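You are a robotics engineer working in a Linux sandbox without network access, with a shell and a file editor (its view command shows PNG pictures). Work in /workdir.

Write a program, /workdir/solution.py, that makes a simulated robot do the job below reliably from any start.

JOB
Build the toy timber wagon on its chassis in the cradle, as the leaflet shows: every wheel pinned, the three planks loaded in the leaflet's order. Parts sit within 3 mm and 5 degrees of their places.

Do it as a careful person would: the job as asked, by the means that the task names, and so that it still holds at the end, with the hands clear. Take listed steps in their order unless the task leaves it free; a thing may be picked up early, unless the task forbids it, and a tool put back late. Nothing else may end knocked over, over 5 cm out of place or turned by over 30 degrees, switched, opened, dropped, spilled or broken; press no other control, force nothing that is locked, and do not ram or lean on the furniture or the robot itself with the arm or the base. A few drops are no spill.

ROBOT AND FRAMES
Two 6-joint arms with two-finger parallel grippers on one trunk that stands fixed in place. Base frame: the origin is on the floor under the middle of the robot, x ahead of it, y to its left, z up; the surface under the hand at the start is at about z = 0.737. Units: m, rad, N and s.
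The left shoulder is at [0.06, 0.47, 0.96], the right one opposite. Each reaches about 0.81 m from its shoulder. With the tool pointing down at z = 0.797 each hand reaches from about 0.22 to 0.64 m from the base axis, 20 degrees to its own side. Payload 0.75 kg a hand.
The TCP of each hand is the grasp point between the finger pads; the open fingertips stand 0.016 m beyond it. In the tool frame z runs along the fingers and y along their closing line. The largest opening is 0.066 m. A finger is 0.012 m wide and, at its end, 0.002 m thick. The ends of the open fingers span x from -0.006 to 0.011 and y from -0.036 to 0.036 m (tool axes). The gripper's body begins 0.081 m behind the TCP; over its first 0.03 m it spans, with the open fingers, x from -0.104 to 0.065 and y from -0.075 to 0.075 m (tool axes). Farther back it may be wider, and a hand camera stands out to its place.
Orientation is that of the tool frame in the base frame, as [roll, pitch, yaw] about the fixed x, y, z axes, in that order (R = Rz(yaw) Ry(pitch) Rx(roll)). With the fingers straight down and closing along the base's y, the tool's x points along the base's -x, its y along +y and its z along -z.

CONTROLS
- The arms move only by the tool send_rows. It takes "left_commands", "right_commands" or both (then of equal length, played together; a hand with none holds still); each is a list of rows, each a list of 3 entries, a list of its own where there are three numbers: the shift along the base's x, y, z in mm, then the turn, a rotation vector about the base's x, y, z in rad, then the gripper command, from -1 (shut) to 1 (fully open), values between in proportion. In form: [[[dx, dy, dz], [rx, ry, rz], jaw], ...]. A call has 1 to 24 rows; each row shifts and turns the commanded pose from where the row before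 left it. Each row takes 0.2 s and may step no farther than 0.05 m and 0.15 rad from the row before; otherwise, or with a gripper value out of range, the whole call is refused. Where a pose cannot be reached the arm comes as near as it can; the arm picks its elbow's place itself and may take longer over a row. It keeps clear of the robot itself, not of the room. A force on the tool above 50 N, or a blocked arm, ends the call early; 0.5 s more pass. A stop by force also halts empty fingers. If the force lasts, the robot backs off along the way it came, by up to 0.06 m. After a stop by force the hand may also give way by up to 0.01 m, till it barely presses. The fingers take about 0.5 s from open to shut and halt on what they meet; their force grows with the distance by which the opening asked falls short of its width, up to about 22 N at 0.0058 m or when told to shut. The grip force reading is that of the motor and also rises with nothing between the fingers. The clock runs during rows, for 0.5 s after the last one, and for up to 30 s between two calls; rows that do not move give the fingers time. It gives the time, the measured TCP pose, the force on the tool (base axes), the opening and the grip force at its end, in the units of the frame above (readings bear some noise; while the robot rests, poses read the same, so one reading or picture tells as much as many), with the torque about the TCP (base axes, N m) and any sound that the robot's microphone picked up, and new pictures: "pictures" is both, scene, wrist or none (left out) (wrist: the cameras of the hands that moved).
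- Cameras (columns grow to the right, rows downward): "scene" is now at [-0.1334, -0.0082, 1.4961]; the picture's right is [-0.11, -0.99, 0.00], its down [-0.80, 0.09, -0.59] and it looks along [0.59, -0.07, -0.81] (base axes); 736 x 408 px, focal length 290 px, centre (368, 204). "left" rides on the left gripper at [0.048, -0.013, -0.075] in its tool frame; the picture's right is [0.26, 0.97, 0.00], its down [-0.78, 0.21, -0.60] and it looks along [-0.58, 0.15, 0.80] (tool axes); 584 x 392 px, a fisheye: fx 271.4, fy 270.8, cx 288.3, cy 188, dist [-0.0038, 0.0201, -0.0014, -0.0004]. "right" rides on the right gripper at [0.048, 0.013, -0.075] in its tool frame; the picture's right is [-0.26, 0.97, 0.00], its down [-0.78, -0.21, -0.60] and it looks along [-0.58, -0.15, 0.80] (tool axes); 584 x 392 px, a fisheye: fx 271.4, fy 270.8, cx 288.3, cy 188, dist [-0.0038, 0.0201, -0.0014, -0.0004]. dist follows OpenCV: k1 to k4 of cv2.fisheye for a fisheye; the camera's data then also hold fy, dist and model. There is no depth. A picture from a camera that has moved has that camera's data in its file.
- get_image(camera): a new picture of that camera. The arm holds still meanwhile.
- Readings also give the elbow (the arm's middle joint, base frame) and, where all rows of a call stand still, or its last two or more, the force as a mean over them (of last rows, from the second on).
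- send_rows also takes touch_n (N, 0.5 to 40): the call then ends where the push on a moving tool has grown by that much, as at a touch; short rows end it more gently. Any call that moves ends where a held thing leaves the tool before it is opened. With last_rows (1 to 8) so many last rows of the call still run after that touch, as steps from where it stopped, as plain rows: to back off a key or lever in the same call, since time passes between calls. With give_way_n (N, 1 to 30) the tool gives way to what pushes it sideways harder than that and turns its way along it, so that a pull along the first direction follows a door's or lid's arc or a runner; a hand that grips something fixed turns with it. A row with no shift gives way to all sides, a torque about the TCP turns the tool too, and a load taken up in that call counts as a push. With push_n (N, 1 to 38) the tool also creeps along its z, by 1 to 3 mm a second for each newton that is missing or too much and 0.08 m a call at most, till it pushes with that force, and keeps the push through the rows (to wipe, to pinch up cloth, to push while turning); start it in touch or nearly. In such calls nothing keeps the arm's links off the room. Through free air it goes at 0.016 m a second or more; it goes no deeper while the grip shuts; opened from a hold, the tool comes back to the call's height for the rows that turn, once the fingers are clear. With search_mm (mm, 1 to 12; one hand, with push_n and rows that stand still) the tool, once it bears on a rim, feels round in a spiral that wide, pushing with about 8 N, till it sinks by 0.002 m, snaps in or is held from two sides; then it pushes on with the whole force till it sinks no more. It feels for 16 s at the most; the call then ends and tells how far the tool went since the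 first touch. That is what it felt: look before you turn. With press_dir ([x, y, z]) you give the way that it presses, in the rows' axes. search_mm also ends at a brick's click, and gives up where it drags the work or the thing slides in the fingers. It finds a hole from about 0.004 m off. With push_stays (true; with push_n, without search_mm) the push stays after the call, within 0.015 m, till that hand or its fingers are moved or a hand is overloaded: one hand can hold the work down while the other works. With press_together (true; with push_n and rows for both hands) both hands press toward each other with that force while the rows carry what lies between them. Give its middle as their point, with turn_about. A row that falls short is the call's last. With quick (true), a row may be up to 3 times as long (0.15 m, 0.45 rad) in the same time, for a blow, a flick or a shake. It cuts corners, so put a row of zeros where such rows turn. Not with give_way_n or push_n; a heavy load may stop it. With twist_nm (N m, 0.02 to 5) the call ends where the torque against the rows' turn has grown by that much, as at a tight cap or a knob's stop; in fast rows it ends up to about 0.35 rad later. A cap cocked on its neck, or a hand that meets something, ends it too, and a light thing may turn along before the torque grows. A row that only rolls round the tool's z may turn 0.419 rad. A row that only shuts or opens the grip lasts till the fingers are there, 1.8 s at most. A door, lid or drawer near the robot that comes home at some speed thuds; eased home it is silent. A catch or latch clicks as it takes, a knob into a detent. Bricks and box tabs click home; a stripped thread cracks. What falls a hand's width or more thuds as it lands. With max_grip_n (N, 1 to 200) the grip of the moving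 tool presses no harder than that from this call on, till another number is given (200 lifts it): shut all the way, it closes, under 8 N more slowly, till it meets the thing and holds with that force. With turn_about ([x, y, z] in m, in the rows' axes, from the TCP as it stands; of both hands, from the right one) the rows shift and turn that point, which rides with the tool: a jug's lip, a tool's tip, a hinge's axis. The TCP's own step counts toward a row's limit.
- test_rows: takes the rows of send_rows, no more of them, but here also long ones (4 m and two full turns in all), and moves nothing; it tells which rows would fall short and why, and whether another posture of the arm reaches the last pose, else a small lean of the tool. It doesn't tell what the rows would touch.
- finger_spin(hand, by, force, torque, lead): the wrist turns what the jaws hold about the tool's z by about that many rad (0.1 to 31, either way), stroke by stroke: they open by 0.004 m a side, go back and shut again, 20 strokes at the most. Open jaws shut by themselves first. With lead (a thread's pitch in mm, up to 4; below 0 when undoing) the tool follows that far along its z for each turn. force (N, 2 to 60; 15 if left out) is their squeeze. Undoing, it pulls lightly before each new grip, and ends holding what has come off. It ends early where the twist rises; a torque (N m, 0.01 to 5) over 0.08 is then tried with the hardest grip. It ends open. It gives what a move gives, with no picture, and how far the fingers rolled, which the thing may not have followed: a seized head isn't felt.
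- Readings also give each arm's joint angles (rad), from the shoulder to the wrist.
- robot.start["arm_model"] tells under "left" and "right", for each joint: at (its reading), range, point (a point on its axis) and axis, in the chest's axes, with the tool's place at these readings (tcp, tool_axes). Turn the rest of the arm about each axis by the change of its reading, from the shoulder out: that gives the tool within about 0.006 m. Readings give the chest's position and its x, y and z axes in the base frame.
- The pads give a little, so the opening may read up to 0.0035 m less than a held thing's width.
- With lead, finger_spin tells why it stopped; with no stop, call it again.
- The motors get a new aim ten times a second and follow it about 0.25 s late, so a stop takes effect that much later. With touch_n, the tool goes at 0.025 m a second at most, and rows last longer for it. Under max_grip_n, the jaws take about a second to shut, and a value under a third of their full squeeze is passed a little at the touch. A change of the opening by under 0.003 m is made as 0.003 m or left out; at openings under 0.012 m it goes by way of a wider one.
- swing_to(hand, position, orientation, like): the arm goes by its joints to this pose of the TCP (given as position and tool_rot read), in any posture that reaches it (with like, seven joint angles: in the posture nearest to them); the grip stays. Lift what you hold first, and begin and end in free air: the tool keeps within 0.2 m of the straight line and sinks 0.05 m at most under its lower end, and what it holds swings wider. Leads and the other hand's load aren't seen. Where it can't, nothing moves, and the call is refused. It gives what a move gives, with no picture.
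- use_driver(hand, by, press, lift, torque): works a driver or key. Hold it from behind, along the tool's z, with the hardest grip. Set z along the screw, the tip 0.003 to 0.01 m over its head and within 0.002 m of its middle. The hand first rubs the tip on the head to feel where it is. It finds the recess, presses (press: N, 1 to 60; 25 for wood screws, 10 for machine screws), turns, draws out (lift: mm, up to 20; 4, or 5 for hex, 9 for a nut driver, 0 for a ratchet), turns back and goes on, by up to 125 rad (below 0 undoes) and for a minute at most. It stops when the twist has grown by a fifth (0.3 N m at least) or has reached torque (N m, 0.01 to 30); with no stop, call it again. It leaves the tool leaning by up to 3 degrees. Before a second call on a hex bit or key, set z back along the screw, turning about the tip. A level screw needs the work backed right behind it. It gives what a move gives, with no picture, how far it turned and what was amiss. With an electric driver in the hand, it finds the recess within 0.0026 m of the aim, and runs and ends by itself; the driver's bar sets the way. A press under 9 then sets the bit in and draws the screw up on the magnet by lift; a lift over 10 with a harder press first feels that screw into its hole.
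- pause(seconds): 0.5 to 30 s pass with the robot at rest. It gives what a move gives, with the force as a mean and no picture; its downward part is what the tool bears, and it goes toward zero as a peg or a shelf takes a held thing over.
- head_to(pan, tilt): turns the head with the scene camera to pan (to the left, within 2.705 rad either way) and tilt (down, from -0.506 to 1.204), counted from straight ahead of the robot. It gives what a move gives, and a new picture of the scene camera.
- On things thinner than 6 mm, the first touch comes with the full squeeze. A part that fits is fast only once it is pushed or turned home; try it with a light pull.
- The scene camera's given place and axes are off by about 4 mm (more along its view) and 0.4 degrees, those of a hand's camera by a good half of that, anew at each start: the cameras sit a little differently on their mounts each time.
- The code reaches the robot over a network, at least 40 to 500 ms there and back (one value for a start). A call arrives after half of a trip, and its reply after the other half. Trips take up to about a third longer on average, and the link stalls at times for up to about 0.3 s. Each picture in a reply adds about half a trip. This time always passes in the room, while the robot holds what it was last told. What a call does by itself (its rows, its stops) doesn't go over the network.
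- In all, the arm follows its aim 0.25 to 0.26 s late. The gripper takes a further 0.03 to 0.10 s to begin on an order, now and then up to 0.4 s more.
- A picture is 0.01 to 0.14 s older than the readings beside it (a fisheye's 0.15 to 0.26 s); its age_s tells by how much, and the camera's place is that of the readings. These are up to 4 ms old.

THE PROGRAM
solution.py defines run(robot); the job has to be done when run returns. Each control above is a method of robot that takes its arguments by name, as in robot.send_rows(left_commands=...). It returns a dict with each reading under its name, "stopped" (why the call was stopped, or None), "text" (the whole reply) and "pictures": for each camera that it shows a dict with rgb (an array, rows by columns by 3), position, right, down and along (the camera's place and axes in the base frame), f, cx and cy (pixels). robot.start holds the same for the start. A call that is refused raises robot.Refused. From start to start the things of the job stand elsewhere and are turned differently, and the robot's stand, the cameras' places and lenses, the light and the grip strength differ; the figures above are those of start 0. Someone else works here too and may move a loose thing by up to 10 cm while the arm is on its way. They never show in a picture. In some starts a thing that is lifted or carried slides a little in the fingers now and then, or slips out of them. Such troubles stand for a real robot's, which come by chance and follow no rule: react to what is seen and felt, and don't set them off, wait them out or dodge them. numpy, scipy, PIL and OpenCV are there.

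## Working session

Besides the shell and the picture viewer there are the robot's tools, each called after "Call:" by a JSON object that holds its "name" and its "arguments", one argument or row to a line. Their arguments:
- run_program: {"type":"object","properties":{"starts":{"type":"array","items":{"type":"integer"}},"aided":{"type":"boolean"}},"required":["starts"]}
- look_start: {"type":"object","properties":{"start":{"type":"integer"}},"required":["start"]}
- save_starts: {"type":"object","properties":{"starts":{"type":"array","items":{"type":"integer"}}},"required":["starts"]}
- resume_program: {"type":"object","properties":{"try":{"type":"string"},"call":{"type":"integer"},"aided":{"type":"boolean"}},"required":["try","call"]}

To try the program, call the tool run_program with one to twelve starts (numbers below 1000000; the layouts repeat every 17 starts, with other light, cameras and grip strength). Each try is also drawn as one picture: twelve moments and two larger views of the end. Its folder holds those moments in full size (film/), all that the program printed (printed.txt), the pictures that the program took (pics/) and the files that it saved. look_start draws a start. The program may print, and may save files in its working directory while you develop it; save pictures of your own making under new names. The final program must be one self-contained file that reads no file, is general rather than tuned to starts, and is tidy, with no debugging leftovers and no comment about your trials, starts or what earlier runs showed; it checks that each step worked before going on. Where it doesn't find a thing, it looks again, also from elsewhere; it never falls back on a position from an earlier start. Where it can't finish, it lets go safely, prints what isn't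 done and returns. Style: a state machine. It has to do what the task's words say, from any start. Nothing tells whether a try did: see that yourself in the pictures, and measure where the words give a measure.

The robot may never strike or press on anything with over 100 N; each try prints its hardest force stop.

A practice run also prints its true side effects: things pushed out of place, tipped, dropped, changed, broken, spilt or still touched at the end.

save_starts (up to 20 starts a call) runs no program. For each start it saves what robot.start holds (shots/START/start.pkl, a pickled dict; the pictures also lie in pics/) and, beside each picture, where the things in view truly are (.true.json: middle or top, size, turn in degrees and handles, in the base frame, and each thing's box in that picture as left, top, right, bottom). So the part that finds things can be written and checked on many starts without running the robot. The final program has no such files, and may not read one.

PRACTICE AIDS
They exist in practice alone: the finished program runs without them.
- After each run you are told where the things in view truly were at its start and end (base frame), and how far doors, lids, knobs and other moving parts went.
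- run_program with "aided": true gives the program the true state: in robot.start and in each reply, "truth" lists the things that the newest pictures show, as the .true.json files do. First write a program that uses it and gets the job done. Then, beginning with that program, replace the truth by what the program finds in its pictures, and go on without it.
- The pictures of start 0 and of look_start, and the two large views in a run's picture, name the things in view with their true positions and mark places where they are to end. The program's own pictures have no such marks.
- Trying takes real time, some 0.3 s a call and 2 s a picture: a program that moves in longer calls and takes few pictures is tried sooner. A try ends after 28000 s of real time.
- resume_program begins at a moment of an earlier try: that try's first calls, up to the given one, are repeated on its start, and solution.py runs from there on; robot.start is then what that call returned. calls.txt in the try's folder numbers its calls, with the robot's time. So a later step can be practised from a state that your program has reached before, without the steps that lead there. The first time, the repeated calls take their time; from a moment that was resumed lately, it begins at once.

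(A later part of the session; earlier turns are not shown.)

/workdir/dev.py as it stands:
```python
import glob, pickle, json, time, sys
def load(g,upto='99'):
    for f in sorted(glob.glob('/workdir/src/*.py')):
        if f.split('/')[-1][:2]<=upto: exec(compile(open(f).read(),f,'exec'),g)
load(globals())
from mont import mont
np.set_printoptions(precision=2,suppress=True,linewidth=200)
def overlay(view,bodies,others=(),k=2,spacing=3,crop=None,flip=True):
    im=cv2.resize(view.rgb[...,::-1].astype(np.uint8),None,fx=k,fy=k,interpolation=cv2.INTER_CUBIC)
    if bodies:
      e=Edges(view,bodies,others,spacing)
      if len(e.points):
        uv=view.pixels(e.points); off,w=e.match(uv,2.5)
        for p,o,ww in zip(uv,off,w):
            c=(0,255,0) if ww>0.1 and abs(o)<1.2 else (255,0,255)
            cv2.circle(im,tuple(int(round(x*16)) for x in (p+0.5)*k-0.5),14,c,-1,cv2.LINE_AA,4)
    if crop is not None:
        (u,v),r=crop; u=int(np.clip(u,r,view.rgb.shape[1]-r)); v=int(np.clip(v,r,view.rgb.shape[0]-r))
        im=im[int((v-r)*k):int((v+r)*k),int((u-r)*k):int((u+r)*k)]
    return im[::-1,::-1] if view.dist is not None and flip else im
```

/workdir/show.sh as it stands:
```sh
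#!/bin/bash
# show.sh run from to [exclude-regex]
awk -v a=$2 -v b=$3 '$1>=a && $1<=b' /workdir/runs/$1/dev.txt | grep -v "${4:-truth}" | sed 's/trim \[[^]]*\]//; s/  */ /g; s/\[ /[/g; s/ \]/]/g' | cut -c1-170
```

View /workdir/v/a.png

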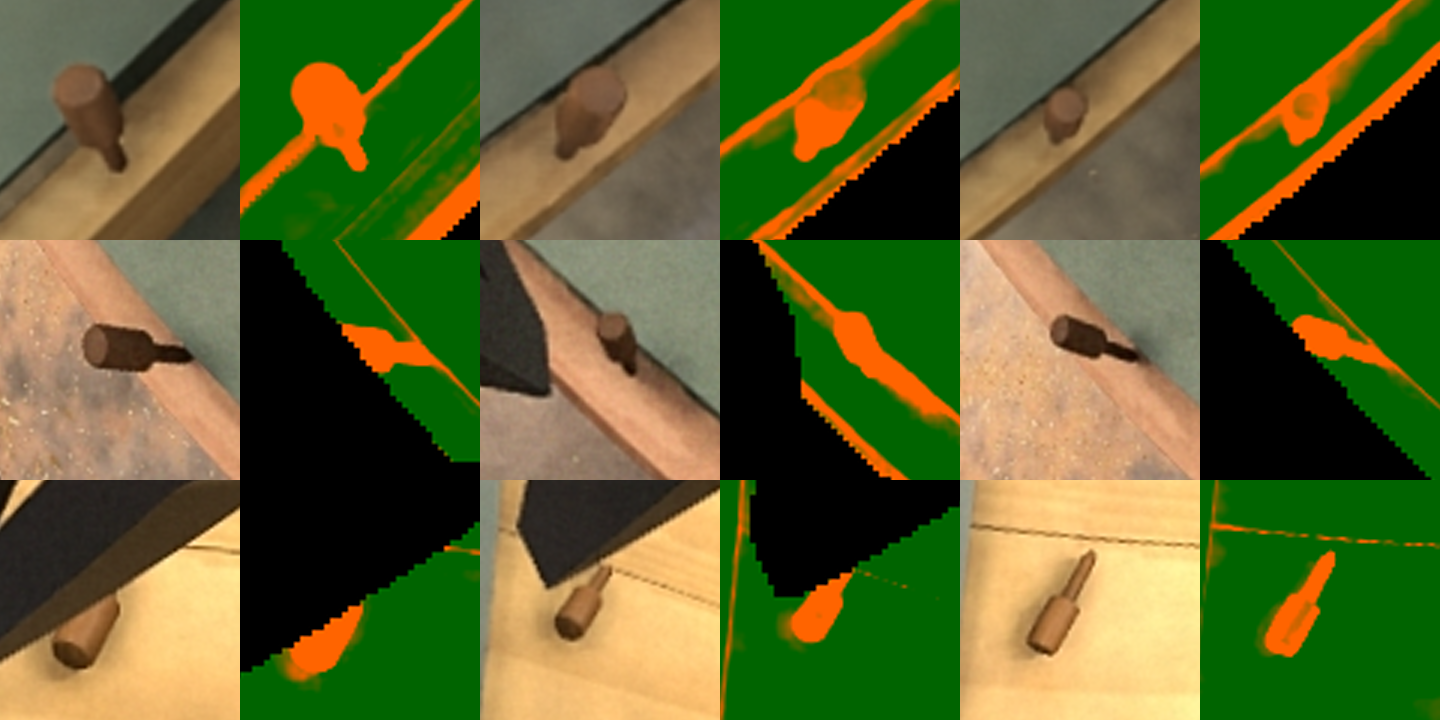

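```bash
cd /workdir && ./show.sh 014_start13 0 2000 "mv " | grep "ident linchpin 2\|stand l" | head -5; ./show.sh 014_start13 572 602 "seat\|look_at" | cut -c1-170 | tail -32; echo; ./show.sh 014_start14 0 2000 | grep -A1 "== pick" | grep -v "^--\|== pick" | cut -c1-130; ./show.sh 014_start14 420 800 | grep "seat.*True.*False\|SETB\|== search" | cut -c1-150 | head -20;  python3 lg.py 014_start2 2 1.3 0 557r 561r 565r 619
```

```text
29 stand large wheel 0.93/753 [-0. -0. 0.2] [-0. -0. -0.1]
29 stand large wheel 0.95/754 [-0.1 -0.1 0.1] [-0.3 -0. 0.1]
47 ident linchpin 2 0.93 [48.7 -111.9 5.6] tilt 89 true-seen [2.3 3.3 0.9] tilt 90
52 ident linchpin 2 0.94 [-147.3 -371.3 5.7] tilt 89 true-seen [3.3 4. 0.8] tilt 90
56 ident linchpin 2 0.83 [0.4 -295. 5.5] tilt 89 true-seen [2.8 3.4 0.9] tilt 90
572 mv 22 miss [3.3 2.3 4.] F [-2.5 -2. -0.1]
574 mv 11 miss [1.2 1.3 2.3] F [-0.5 -0.2 0.5]
576 mv 5 miss [5. 2.8 4.7] F [-0.6 -0.5 1.4]
577 mv 2 miss [5.5 3.9 4.6] F [-0.6 -0.5 -0.1]
578 mv 2 miss [3.4 2.1 3.6] F [-0.7 -1.4 0.2]
579 handle [-95.6 -203.8 19.] [0. 0. -1.] 0.23 29.6 0.92/497
580 mv 20 miss [3.8 -1.3 4.7] F [-1.6 1.3 0.5]
582 mv 11 miss [0.9 -1.7 3.] F [0.6 0.2 0.7]
583 mv 1 miss [2.3 -2. 2.1] F [0.3 1.1 0.7]
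585 mv 5 miss [1.3 -0. 1.6] F [-1.4 1.8 1.3]
586 handle [-26. 203.8 19.] [0. 0. -1.] 0.23 29.6 0.71/367
589 pull [77.3 46.5 0. 0. 0. 0.4] got [65.7 32.9 0. 0. 0. 0.6] gaps [29.6, 29.6] [array([-2.9, -1.2, 6.6]), array([-2.8, 1.4, 8.1])]
591 pull [11.8 13.5 0. 0. 0. -0.2] got [4.8 5. 0. 0. 0. 0.1] gaps [29.6, 30.0] [array([-4. , -3.4, 8.3]), array([-4.7, 2.1, 8.2])]
593 pull [7. 8.5 0. 0. 0. -0.2] got [0.1 0.2 0. 0. 0. 0.] gaps [29.6, 30.0] [array([-2.6, -3.4, 8.8]), array([-4.2, 1.9, 8.6])]
595 mv 8 miss [2.1 1.4 3.3] F [0.1 0.4 -1.8]
598 mv 8 miss [3.7 -2. 3.7] F [1.3 -1.1 -1.5]
601 mv 25 miss [2.3 0.2 3.4] F [1.8 -0. 0.4]
602 mv 19 miss [1.1 -0.4 3.1] F [2.3 -0.4 1.3]

147 linchpin [74.6 -144.5 5.6] -> None right cost 0.85 grip 28 open 49 toolz [1.7 0.3 -9.8]
163 small wheel [-97.7 -200.3 29.4] -> front right wheel right cost 0.99 grip 0 open 27 toolz [-0.3 -0. -10.]
184 small wheel [-97.7 200.3 29.4] -> front left wheel left cost 0.54 grip 0 open 27 toolz [-0.3 -0. -10.]
207 large wheel [-0.1 -200.3 37.] -> rear right wheel right cost 0.51 grip 0 open 27 toolz [-0.3 -0. -10.]
228 large wheel [0.1 200.3 37.] -> rear left wheel left cost 0.28 grip 0 open 27 toolz [-0.3 -0. -10.]
249 linchpin [-129.8 -134.1 5.6] -> rear right linchpin right cost 0.84 grip 4 open 24 toolz [-5.8 0. -8.2]
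272 linchpin [20. -377.1 5.4] -> front right linchpin right cost 0.99 grip 3 open 24 toolz [0.7 6.4 -7.7]
294 linchpin [67.4 -373.1 5.4] -> None right cost 1.22 grip 15 open 24 toolz [-0. -0. -10.]
312 linchpin [-112.9 -119. 5.8] -> rear left linchpin left cost 1.18 grip 4 open 24 toolz [4. -4.1 -8.2]
334 linchpin [2.7 -246.4 5.5] -> None right cost 3.43 grip 32 open 18 toolz [-0. -0. -10.]
353 linchpin [-112.2 -116.1 5.5] -> front left linchpin left cost 1.48 grip 4 open 24 toolz [4. -4.1 -8.2]
375 bolster [-157.8 -9. 10.] -> None right cost 1.87 grip 4 open 34 toolz [0. -0.1 -10.]
397 bolster [41.3 -125.8 10.] -> rear bolster right cost 1.84 grip 22 open 34 toolz [0.1 6.4 -7.6]
539 linchpin [-37.4 -76.3 48.6] -> front right linchpin right cost 0.52 grip 7 open 24 toolz [0.3 2.6 -9.7]
689 linchpin [-37.2 -76.6 48.2] -> front right linchpin right cost 0.53 grip 7 open 24 toolz [0.3 2.7 -9.6]
487 == search clock 1236 cpu 129 board [-45.3 58.8 0.2]
516 ## SETBACK no way was found to fit the front bolster
516 ## SETBACK no way was found to fit the front bolster
529 seat front right linchpin 0.67/39 True [0.4 -0.1 2.4 0.3 1. -0.] False true-seen [2. 3.9 -1.7] tilt 4
561 ## SETBACK no way was found to fit the front bolster
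561 ## SETBACK no way was found to fit the front bolster
584 == search clock 1517 cpu 159 board [-45.3 58.8 0.2]
626 ## SETBACK no way was found to fit the front bolster
626 ## SETBACK no way was found to fit the front bolster
637 seat front right linchpin 0.72/41 True [0.4 -0.4 2. 1.2 1. -0.] False true-seen [2.8 4.1 -1.3] tilt 3
647 == search clock 1691 cpu 183 board [-45.3 58.8 0.2]
709 ## SETBACK no way was found to fit the front bolster
709 ## SETBACK no way was found to fit the front bolster
727 seat front left wheel 0.89/148 True [0. -0. 2. 0.7 0.1 -0.] False true-seen [2.4 3.7 -0.2] tilt 90
732 == search clock 1913 cpu 212 board [-45.3 58.8 0.2]
```

View /workdir/v/a.png

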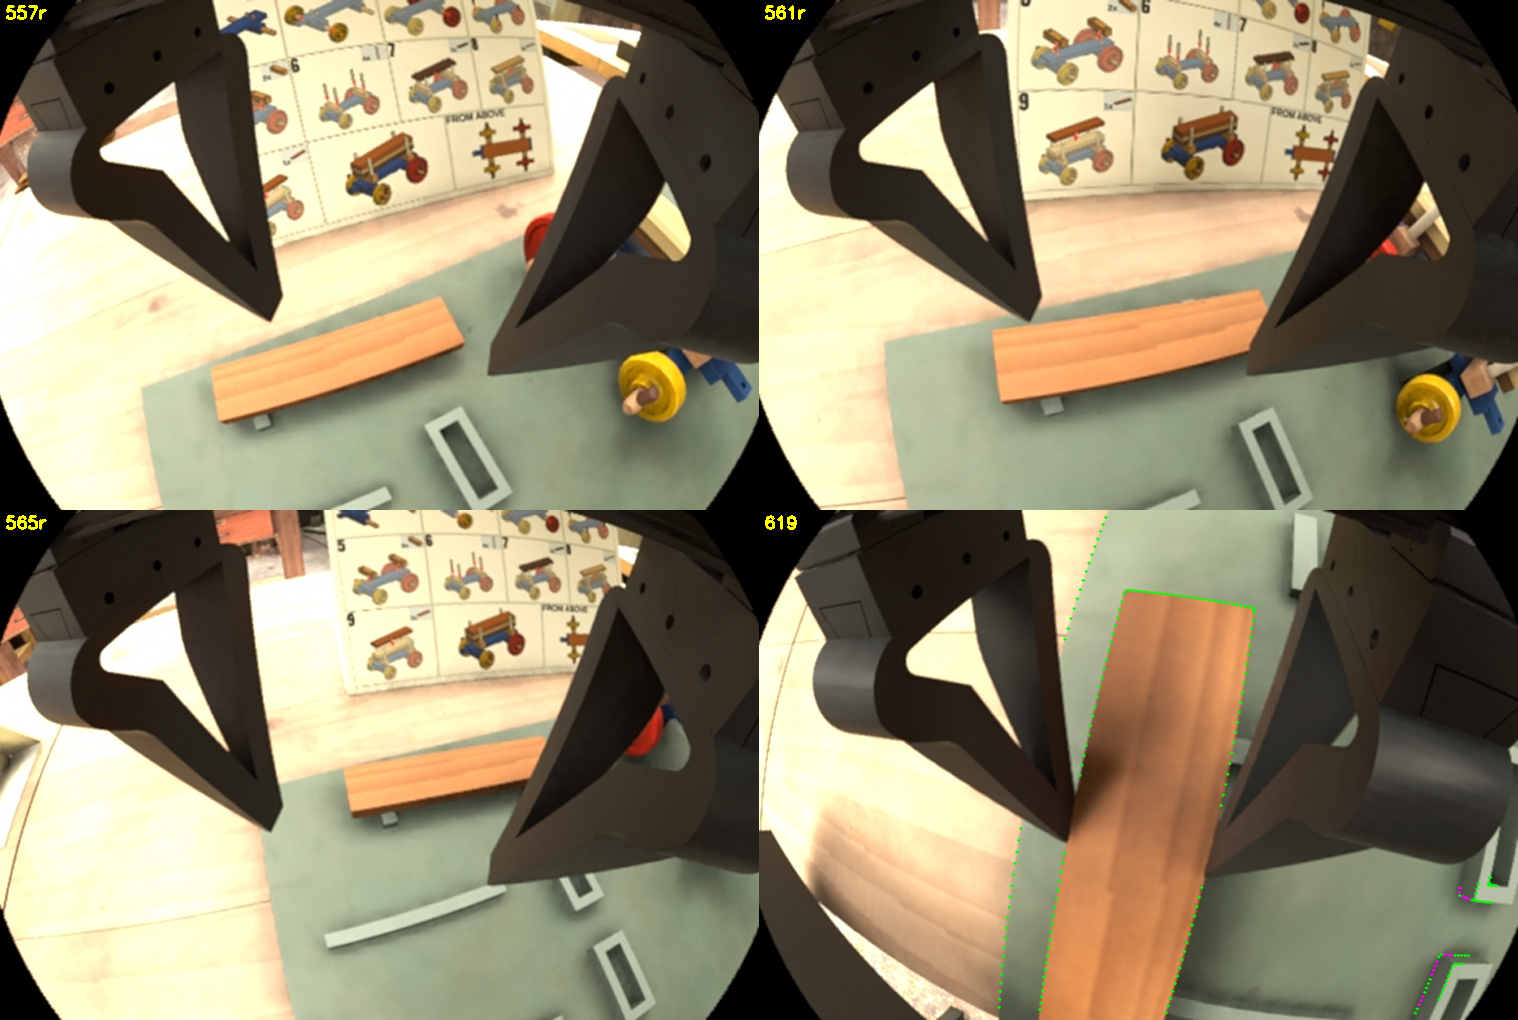

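```bash
cd /workdir && ls && wc -l src/*.py
```

```text
bm.py
data
dev.py
ed.py
exp
fd.py
lay.py
lg.py
mk.sh
mont.py
old
pics
runs
shots
show.sh
solution.py
src
start0
sv.py
t11.py
t12.py
t13.py
t14.py
t15.py
t16.py
t17.py
t18.py
t19.py
t20.py
t21.py
t22.py
t23.py
t24.py
t25.py
t26.py
t27.py
t28.py
t29.py
tr.py
v
   17 src/00_head.py
  182 src/10_geom.py
   82 src/20_model.py
  166 src/25_kit.py
  224 src/30_vision.py
   80 src/40_kin.py
   88 src/45_site.py
  207 src/50_arm.py
  121 src/60_survey.py
  148 src/65_find.py
  102 src/67_look.py
  126 src/70_plan.py
  156 src/75_handle.py
   76 src/80_board.py
  240 src/90_main.py
 2015 total
```

```bash
cd /workdir && cat src/00_head.py src/10_geom.py src/20_model.py src/25_kit.py
```

```text
"""Builds the toy timber wagon on its chassis.

Lengths are in mm. The work frame is that of the jig board: its origin lies on the board between the
stands of the large wheels, x points to the leaflet, y to the left and z up.
"""
import copy
import functools
import itertools

import cv2
import numpy as np
from scipy.optimize import least_squares
from scipy.spatial.transform import Rotation

RNG = np.random.default_rng(0)
DEG = np.pi / 180
X, Y, Z = np.eye(3)


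# ---------------------------------------------------------------- geometry

def pose(p=(0, 0, 0), R=None):
    T = np.eye(4)
    T[:3, 3] = p
    if R is not None:
        T[:3, :3] = R
    return T


def rot(v):
    return cv2.Rodrigues(np.asarray(v, float))[0]


def rotvec(R):
    return Rotation.from_matrix(R[:3, :3]).as_rotvec()


def turn(axis, degrees):
    return pose(R=rot(axis * degrees * DEG))


def inv(T):
    return pose(-T[:3, 3] @ T[:3, :3], T[:3, :3].T)


def apply(T, P):
    if T.ndim > 2:
        return P @ np.swapaxes(T[:, :3, :3], 1, 2) + T[:, None, :3, 3]
    return np.asarray(P) @ T[:3, :3].T + T[:3, 3]


def norm(v):
    return np.sqrt(np.einsum("...i,...i", v, v))


def unit(v):
    return v / (norm(v)[..., None] + 1e-12)


def angle(a, b):
    return np.arccos(np.clip(unit(a) @ unit(b), -1, 1)) / DEG


def from_twist(d):
    return pose(d[:3], rot(d[3:]))


def to_twist(T):
    return np.r_[T[:3, 3], rotvec(T)]


def swing(a, b):
    """The least rotation that takes direction a to direction b."""
    axis = np.cross(a, b)
    if norm(axis) < 1e-9:
        axis = np.cross(a, (0.6, 0.8, 0.1))
    return rot(unit(axis) * angle(a, b) * DEG)


def about(point, R):
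    return pose(point - R @ point, R)


def blend(A, B, share):
    R = rot(rotvec(B[:3, :3] @ A[:3, :3].T) * share) @ A[:3, :3]
    return pose(A[:3, 3] + (B[:3, 3] - A[:3, 3]) * share, R)


def ramp(x, easy, hard):
    """A cost that is 0 on the easy side of one value, grows to 1 at the hard one and is endless beyond."""
    share = np.maximum((x - easy) / (hard - easy), 0)
    return np.where(share > 1, np.inf, share ** 2)


def first(pair):
    return pair[0]


def along(a, b, step):
    """Evenly spread points on a segment, with its direction at each."""
    n = int(np.clip(norm(b - a) / step + 0.5, 1, 60))
    return a + np.outer((np.arange(n) + 0.5) / n, b - a), np.tile(unit(b - a), (n, 1))


class Block:
    """A convex solid with six faces. Its corners are numbered by the bits of their x, y and z side."""
    FACES = np.array([(0, 1, 3, 2), (4, 6, 7, 5), (0, 4, 5, 1), (2, 3, 7, 6), (0, 2, 6, 4), (1, 5, 7, 3)])
    EDGES = [(i, i | bit) for i in range(8) for bit in (1, 2, 4) if not i & bit]

    def __init__(self, paint, corners):
        self.paint, self.corners = paint, np.asarray(corners, float)
        self.centre = self.corners.mean(0)
        self.radius = norm(self.corners - self.centre).max()
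        quads = self.corners[self.FACES]
        normals = unit(np.cross(quads[:, 2] - quads[:, 0], quads[:, 3] - quads[:, 1]))
        self.normals = normals * np.sign((normals * (quads.mean(1) - self.centre)).sum(1))[:, None]
        self.offsets = (self.normals * quads.mean(1)).sum(1)

    def hit(self, eye, rays):
        slope = rays @ self.normals.T
        t = (self.offsets - self.normals @ eye) / np.where(slope == 0, 1e-12, slope)
        enter = np.where(slope < 0, t, -np.inf)
        near, far = enter.max(1), np.where(slope >= 0, t, np.inf).min(1)
        return np.where((near < far) & (near > 0), near, np.inf), self.normals[enter.argmax(1)]

    def outline(self, eye, step):
        return [along(self.corners[i], self.corners[j], step) for i, j in self.EDGES]

    def skin(self, steps):
        """Points all over the faces."""
        sides = [norm(self.corners[bit] - self.corners[0]) for bit in (4, 2, 1)]
        u = np.array(list(itertools.product(*[np.linspace(0, 1, int(a / b) + 2) for a, b in zip(sides, steps)])))
        u = u[((u == 0) | (u == 1)).any(1)]
        bits = np.array(list(itertools.product((0, 1), repeat=3)))
        return np.where(bits, u[:, None], 1 - u[:, None]).prod(-1) @ self.corners


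class Cone:
    """A cone frustum from point a with radius ra to point b with radius rb."""

    def __init__(self, paint, a, b, ra, rb):
        self.paint, self.a, self.b, self.ra, self.rb = paint, np.asarray(a, float), np.asarray(b, float), ra, rb
        self.length, self.axis = norm(self.b - self.a), unit(self.b - self.a)
        self.taper = (rb - ra) / self.length
        self.centre, self.radius = (self.a + self.b) / 2, np.hypot(self.length / 2, max(ra, rb))

    def hit(self, eye, rays):
        h, dh = (eye - self.a) @ self.axis, rays @ self.axis + 1e-12
        side, dside = eye - self.a - h * self.axis, rays - np.outer(dh, self.axis)
        r, dr = self.ra + self.taper * h, self.taper * dh
        qa, qb = (dside ** 2).sum(1) - dr ** 2 + 1e-12, dside @ side - r * dr
        root = qb ** 2 - qa * (side @ side - r ** 2)
        t = (-qb - np.sqrt(np.maximum(root, 0))) / qa
        normal = unit(unit(side + t[:, None] * dside) - self.taper * self.axis)
        t = np.where((root > 0) & (t > 0) & (abs(h + t * dh - self.length / 2) <= self.length / 2), t, np.inf)
        if not 0 < h < self.length:
            level, rim, way = (0, self.ra, -1) if h <= 0 else (self.length, self.rb, 1)
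            cap = (level - h) / dh
            on = (cap > 0) & (norm(side + cap[:, None] * dside) < rim)
            t[on], normal[on] = cap[on], way * self.axis
        return t, normal

    def outline(self, eye, step):
        h = (eye - self.a) @ self.axis
        side = eye - self.a - h * self.axis + 1e-6 * np.cross(self.axis, (0.6, 0.8, 0.1))
        u = unit(side)
        v = np.cross(self.axis, u)
        lines = []
        for middle, r in ((self.a, self.ra), (self.b, self.rb))[int(self.length < 0.3):]:
            n = int(np.clip(2 * np.pi * r / step, 8, 90))
            c, s = np.cos(np.arange(n) * 2 * np.pi / n)[:, None], np.sin(np.arange(n) * 2 * np.pi / n)[:, None]
            lines.append((middle + r * (c * u + s * v), c * v - s * u))
        c = (self.ra + self.taper * h) / norm(side)
        if abs(c) < 1 and self.length > 0.5 * step:
            for s in (np.sqrt(1 - c * c), -np.sqrt(1 - c * c)):
                lines.append(along(self.a + self.ra * (c * u + s * v), self.b + self.rb * (c * u + s * v), step))
        return lines


def box(paint, xs, ys, zs, scale=1.0):
    return [Block(paint, np.array(list(itertools.product(xs, ys, zs))) * scale)]


def lathe(paint, origin, axis, profile, scale=1.0):
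    """Turned solids from a profile of (place along the axis, radius) pairs."""
    return [Cone(paint, (origin + axis * h0) * scale, (origin + axis * h1) * scale, r0 * scale, r1 * scale)
            for (h0, r0), (h1, r1) in zip(profile, profile[1:]) if h1 > h0]


def hole(origin, axis, radius, scale):
    return lathe("hole", origin, axis, [(-0.1, radius), (0.05, radius)], scale)


class Body:
    def __init__(self, name, solids, place=None):
        self.name, self.solids, self.pose = name, solids, place

    def moved(self, place):
        return Body(self.name, self.solids, place)


# ---------------------------------------------------------------- models of the kit and the hand
# The kit's sizes are those of its drawing; one scale, measured at the start, applies to all of them.

LENS_CIRCLE = 290
COLOURS = {"room": (120, 110, 100), "robot": (40, 38, 38), "finger": (42, 40, 38), "board": (126, 138, 119),
           "fixture": (140, 151, 135), "bench": (211, 185, 128), "paper": (218, 212, 195), "blue": (85, 110, 165),
           "wood": (220, 187, 140), "hole": (55, 37, 24), "yellow": (200, 158, 36), "red": (168, 48, 40),
           "pin": (107, 78, 60), "stake": (205, 196, 172), "dark": (143, 104, 80), "pale": (238, 225, 180),
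           "reddish": (212, 142, 94)}
PAINT = {name: number for number, name in enumerate(COLOURS)}
TINTS = np.log(np.array(list(COLOURS.values())) + 14.0) @ np.array([(0.3, 1, 0), (0.5, -1, -1), (0.2, 0, 1)])
TINT_WEIGHT = np.array([0.45, 1, 1])

AXLES = ((-38, 32), (98, 40))
AXLE_END, SHOULDER, PIN_HOLE, DECK, STAKE_HOLE = 89, 42, 78, 66, 28.5
RACK_X, PIN_RACK, STAKE_RACK, RACK_TOP = (-115, -70, -25, 20), -275, -340, 24
BOARD_X, BOARD_Y, BENCH = (-185, 155), (-430, 430), -12
ORIGIN = np.zeros(3)
FINGERTIP = np.array([3.8, 0, 16])
WIDEST = 66


def chassis_solids(s):
    solids = box("blue", (-72, 132), (-22, 22), (52, DECK), s) + box("blue", (-102, -72), (-8, 8), (54, 64), s)
    solids += hole((-93, 0, 64), Z, 3, s)
    for x, z in AXLES:
        solids += box("blue", (x - 11, x + 11), (-SHOULDER, SHOULDER), (z - 11, 52), s)
        for side in (1, -1):
            solids += lathe("wood", (x, 0, z), side * Y, [(SHOULDER, 7), (AXLE_END - 4, 7), (AXLE_END, 4.8)], s)
            solids += hole((x, side * PIN_HOLE, z + 7), Z, 2.5, s)
            solids += lathe("wood", (x, side * 12, DECK), Z, [(0, 4), (8, 4), (12, 2.8)], s)
    return solids


def jig_solids(s):
    solids = box("board", BOARD_X, BOARD_Y, (BENCH, 0), s) + box("fixture", (-18, 78), (-22, 22), (0, 52), s)
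    for side in (1, -1):
        solids += box("fixture", (-10, 70), (side * 22.5, side * 34), (0, 62), s)
        for x, half in ((-100, 33), (0, 36.6)):
            solids += box("fixture", (x - half, x + half), (side * 190, side * 220), (0, 12), s)
            solids += box("hole", (x - half + 8, x + half - 8), (side * 197.4, side * 212.6), (11.9, 12.05), s)
    for y in (PIN_RACK, STAKE_RACK):
        solids += box("fixture", (-133, 38), (y - 13, y + 13), (0, RACK_TOP), s)
    for x in RACK_X:
        solids += hole((x, PIN_RACK, RACK_TOP), Z, 2.7, s) + hole((x, STAKE_RACK, RACK_TOP), Z, 5.3, s)
    return solids


def room_solids(s):
    """The bench and the slope on which the leaflet stands, around the board's first place."""
    slope = [(x + 0.55 * (z - BENCH), y, z) for x in (183, 260) for y in (-300, 300) for z in (BENCH, 270)]
    return box("bench", (-201, 570), (-610, 610), (BENCH - 0.5, BENCH), s) + [Block("paper", slope)]


def stand_solids():
    """The robot's own plate and the feet of its arms, in the base frame."""
    solids = box("robot", (-300, 170), (-620, 620), (780, 833))
    return solids + sum((lathe("robot", (60, side * 470, 833), Z, [(0, 85), (160, 70)]) for side in (1, -1)), [])


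def finger_solids(gap, paint="robot", grow=0.0):
    sections = ((-45, (-22.4, 21.2), (5.7, 27.4)), (FINGERTIP[2] + grow, (-1.2, 8.8), (0, 1.5)))
    return [Block(paint, [(xs[i] + grow * (2 * i - 1), side * (gap / 2 + ys[j] + grow * (2 * j - 1)), z)
                          for i in (0, 1) for j in (0, 1) for z, xs, ys in sections]) for side in (1, -1)]


def palm_solids(gap):
    """The roots of the fingers and the rail that they run on."""
    solids = box("robot", (-27, 27), (-75, 75), (-103, -78))
    for side in (1, -1):
        solids += box("robot", (-25, 29), (side * (gap / 2 + 4.5), side * (gap / 2 + 30)), (-78, -44))
    return solids


def housing_solids(side):
    """The two cameras on a hand, and its motors up to the wrist."""
    return (box("robot", (42, 65), (side * 3, side * 27), (-95, -69))
            + box("robot", (27, 50), (side * 3, side * 18), (-103, -85))
            + box("robot", (-104, -55), (-22, 22), (-133, -95)) + box("robot", (-55, -20), (-15, 15), (-125, -100))
            + box("robot", (-25, 32), (-20, 20), (-215, -103)))


# ---------------------------------------------------------------- the parts and their seats
# A part's origin is the middle of its thickest piece, and it goes into its seat along its own -z.

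class Grip:
    """A way to hold a part. The cost says how ill it suits fitting the part; an endless one is for carrying."""

    def __init__(self, tip, approach, closing, width, cost):
        R = np.array([np.cross(closing, approach), closing, approach]).T
        self.pose, self.width, self.cost = pose(np.array(tip, float) - R @ FINGERTIP, R), width, cost
        self.closed = self

    def askew(self, degrees, width):
        """The hand comes rolled about the part's x axis, and the part turns to its pads as they close."""
        grip = copy.copy(self)
        grip.pose, grip.width, grip.cost = turn(X, degrees) @ self.pose, width, np.inf
        return grip


def slanted(degrees):
    return np.array([np.sin(degrees * DEG), 0, -np.cos(degrees * DEG)])


def rod_grip(height, radius, degrees, way, cost):
    """Fingers across a rod at an angle to it, their far corner level with its far side."""
    c = np.cos(degrees * DEG)
    tip = (max(max(radius, 3.8) - 0.3 - 5 * abs(c), 0), 0, height - 6 * c)
    return Grip(tip, slanted(degrees), way * Y, 2 * radius, cost)


def all_round(step):
    return [turn(Z, a) for a in range(0, 360, step)]


def either_end(turns):
    return turns + [turn(X, 180) @ T for T in turns]


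def resting(height, axis=X, degrees=0):
    return pose((0, 0, height)) @ turn(axis, degrees)


class Kind:
    """A sort of part: its shape, the turns that leave it the same, its grips and the ways it can lie.

    It may be put down in the first few of those ways, or into one of its berths in the jig.
    """

    def __init__(self, name, solids, half, turns, grips, rests, few=1):
        self.stands, self.berths = rests[:few], []
        self.name, self.solids, self.half, self.grips, self.rests = name, solids, np.array(half), grips, rests
        self.turns, self.paint, self.round = np.array(turns), solids[0].paint, len(turns) > 4
        self.hull = np.vstack([points for solid in solids for points, _ in solid.outline(1e3 * X, 8)])

    def aligned(self, place, like):
        """Of the poses that look the same as one, the nearest to another."""
        places = place @ self.turns
        return places[(places[:, :3, :3] * like[:3, :3]).sum((1, 2)).argmax()]

    def apart(self, place, other):
        return norm(apply(self.aligned(place, other), self.hull) - apply(other, self.hull)).max()


def wheel_kind(name, paint, r, s):
    profile = [(-14, 12), (-7, 12), (-7, r - 1.5), (-5.5, r), (5.5, r), (7, r - 1.5), (7, 12), (14, 12)]
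    grips = [Grip((0.62 * r * s, 0, 0), -X, Z, 14 * s, 0)]
    grips += [Grip((0, 0, 8 * s + 5 * np.sin(a * DEG)), slanted(a), way * Y, 24 * s, 2.5)
              for a in (20, 40, 55) for way in (1, -1)]
    return Kind(name, lathe(paint, ORIGIN, Z, profile, s), np.array([r, r, 14]) * s, either_end(all_round(8)),
                grips, [resting(14 * s), resting(r * s, X, 90), resting(17 * s, X, 19)])


def pin_kind(s):
    profile = [(-28.2, 1.1), (-25.5, 2.45), (-8.3, 2.45), (-8.3, 5.45), (7.3, 5.45), (8.3, 4.45)]
    grips = [rod_grip(1.5, 5.45 * s, a, -1, ((a - 55) / 25) ** 2) for a in (15, 30, 45, 50, 55, 60)]
    grips += [rod_grip(1.5, 5.45 * s, a, 1, 0.3 + (a / 60) ** 2) for a in (0, 15, 30, 45, 55, 62, 70)]
    grips += [rod_grip(0, 5.45 * s, a, way, np.inf) for a in (75, 90, 105, 120, 135, 150, 180) for way in (1, -1)]
    grips += [Grip((4.5 * s, 0, -10 * s), X, way * Z, 36.5 * s, np.inf) for way in (1, -1)]
    grips += [rod_grip(h * s, 2.45 * s, a, way, np.inf) for h in (-15, -21) for a in (75, 90, 105) for way in (1, -1)]
    return Kind("linchpin", lathe("pin", ORIGIN, Z, profile, s), np.array([5.45, 5.45, 28.2]) * s, all_round(10),
                grips, [resting(5.45 * s, Y, 90), resting(8.3 * s, Y, 180), resting(28.2 * s)])


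def stake_kind(s):
    profile = [(-32, 3.5), (-30.5, 5), (30.5, 5), (32, 3.5)]
    grips = [rod_grip((20 - a / 5) * s, 5 * s, a, 1, ((a - 20) / 60) ** 2) for a in (0, 15, 30, 45, 55, 65, 75)]
    grips += [rod_grip(8 * s, 5 * s, a, -1, 0.2) for a in (45, 55, 65, 75)]
    grips += [rod_grip(0, 5 * s, 90, 1, np.inf)]
    return Kind("stake", lathe("stake", ORIGIN, Z, profile, s), np.array([5, 5, 32]) * s,
                either_end(all_round(12)), grips, [resting(5 * s, Y, 90), resting(32 * s)])


def bolster_kind(s):
    solids = box("wood", (-40, 40), (-11, 11), (-10, 10), s)
    for side in (1, -1):
        solids += hole((side * STAKE_HOLE, 0, 10), Z, 5.1, s) + hole((side * 12, 0, -10), -Z, 4.2, s)
    grips = [Grip((x + a / 10, 0, a / 20 - 5), slanted(a), way * Y, 22 * s, (a / 80) ** 2 + (x / 40) ** 2)
             for a in (0, 15, 30, 40, 50, 60, 68) for x in (0, -12, -24) for way in (1, -1)]
    for roll, width in ((0, 22), (90, 20), (180, 22), (270, 20)):
        R = turn(X, roll)[:3, :3]
        grips += [Grip(R @ (-16, 0, -3), R @ slanted(a), R @ Y * way, width * s, np.inf)
                  for a in (15, 30, 45, 60) for way in (1, -1)]
        grips += [Grip(R @ (0, 0, -2), -R @ Z, R @ Y * way, width * s, 0).askew(a, 27.5 * s)
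                  for a in (20, -20) for way in (1, -1)]
    rests = [resting(10 * s), resting(40 * s, Y, 90), resting(11 * s, X, 90), resting(10 * s, X, 180)]
    return Kind("bolster", solids, np.array([40, 11, 10]) * s, all_round(180), grips, rests, 2)


def plank_kind(paint, s):
    grips = [Grip((x + a / 10, 0, a / 14 - 4.5), slanted(a), way * Y, 44 * s, (a / 70) ** 2 + (x / 40) ** 2)
             for a in (0, 15, 30, 40, 50, 60) for x in (0, -15, -30) for way in (1, -1)]
    return Kind(paint + " plank", box(paint, (-95, 95), (-22, 22), (-6, 6), s), np.array([95, 22, 6]) * s,
                either_end(all_round(180)), grips, [resting(6 * s)])


class Part(Body):
    """One part of the kit. Its pose is None while it is lost or in a hand."""

    def __init__(self, kind, place=None):
        super().__init__(kind.name, kind.solids, place)
        self.kind, self.seat = kind, None
        self.last_seen, self.searches, self.failed_grips = ORIGIN, 0, []

    def unseat(self):
        if self.seat:
            self.seat.part = self.seat = None

    def lose(self, place):
        self.unseat()
        self.pose, self.last_seen, self.searches = None, place[:3, 3], 0


class Seat:
    """Where a part belongs on the chassis, how far it slides to there, and how much of that is a chamfer."""

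    def __init__(self, name, kind, place, depth, chamfer):
        self.name, self.kind, self.place, self.depth, self.chamfer, self.part = name, kind, place, depth, chamfer, None


def kit(s):
    """The seats in the leaflet's order, and the parts. Those with a stand in the jig are first looked for there."""
    def at(x, y, z, axis=X, degrees=0):
        return pose(np.array([x, y, z]) * s) @ turn(axis, degrees)

    pin, bolster, stake = pin_kind(s), bolster_kind(s), stake_kind(s)
    wheels = wheel_kind("small wheel", "yellow", 30, s), wheel_kind("large wheel", "red", 37.8, s)
    planks = [plank_kind(paint, s) for paint in ("dark", "pale", "reddish")]
    ends, sides = list(zip(("front", "rear"), AXLES)), (("right", -1), ("left", 1))
    seats = [Seat(f"{end} {side} wheel", kind, at(x, k * (SHOULDER + 14.5), z, X, -90 * k), 46.5 * s, 4.5)
             for (end, (x, z)), kind in zip(ends, wheels) for side, k in sides]
    seats += [Seat(f"{end} {side} linchpin", pin, at(x, k * PIN_HOLE, z + 15.3), 20 * s, 2.5)
              for side, k in sides for end, (x, z) in ends[::-1]]
    seats += [Seat(f"{end} bolster", bolster, at(x, 0, DECK + 10, Z, 90), 12 * s, 3.5) for end, (x, _) in ends[::-1]]
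    seats += [Seat(f"{end} {side} stake", stake, at(x, k * STAKE_HOLE, DECK + 37), 15 * s, 2)
              for end, (x, _) in ends[::-1] for side, k in sides[::-1]]
    seats += [Seat(kind.name, kind, at(30, 0, DECK + 26 + 12 * i), (49 - 12 * i) * s, 2)
              for i, kind in enumerate(planks)]
    for kind, x in zip(wheels, (-100, 0)):
        kind.berths = [at(x, k * 205, kind.half[0] / s, X, 90) for k in (1, -1)]
    for kind in planks:
        kind.berths = [at(-50, 290, 14), at(-50, 368.5, 14), at(107, 270, 14, Z, 90)]
    stake.berths = [at(x, STAKE_RACK, 41) for x in RACK_X]
    parts = [Part(kind, kind.berths[i]) for i, kind in enumerate(planks)]
    parts += [Part(kind, berth) for kind in wheels for berth in kind.berths] + [Part(bolster) for _ in range(2)]
    return seats, parts + [Part(stake, berth) for berth in stake.berths] + [Part(pin) for _ in range(4)]
```

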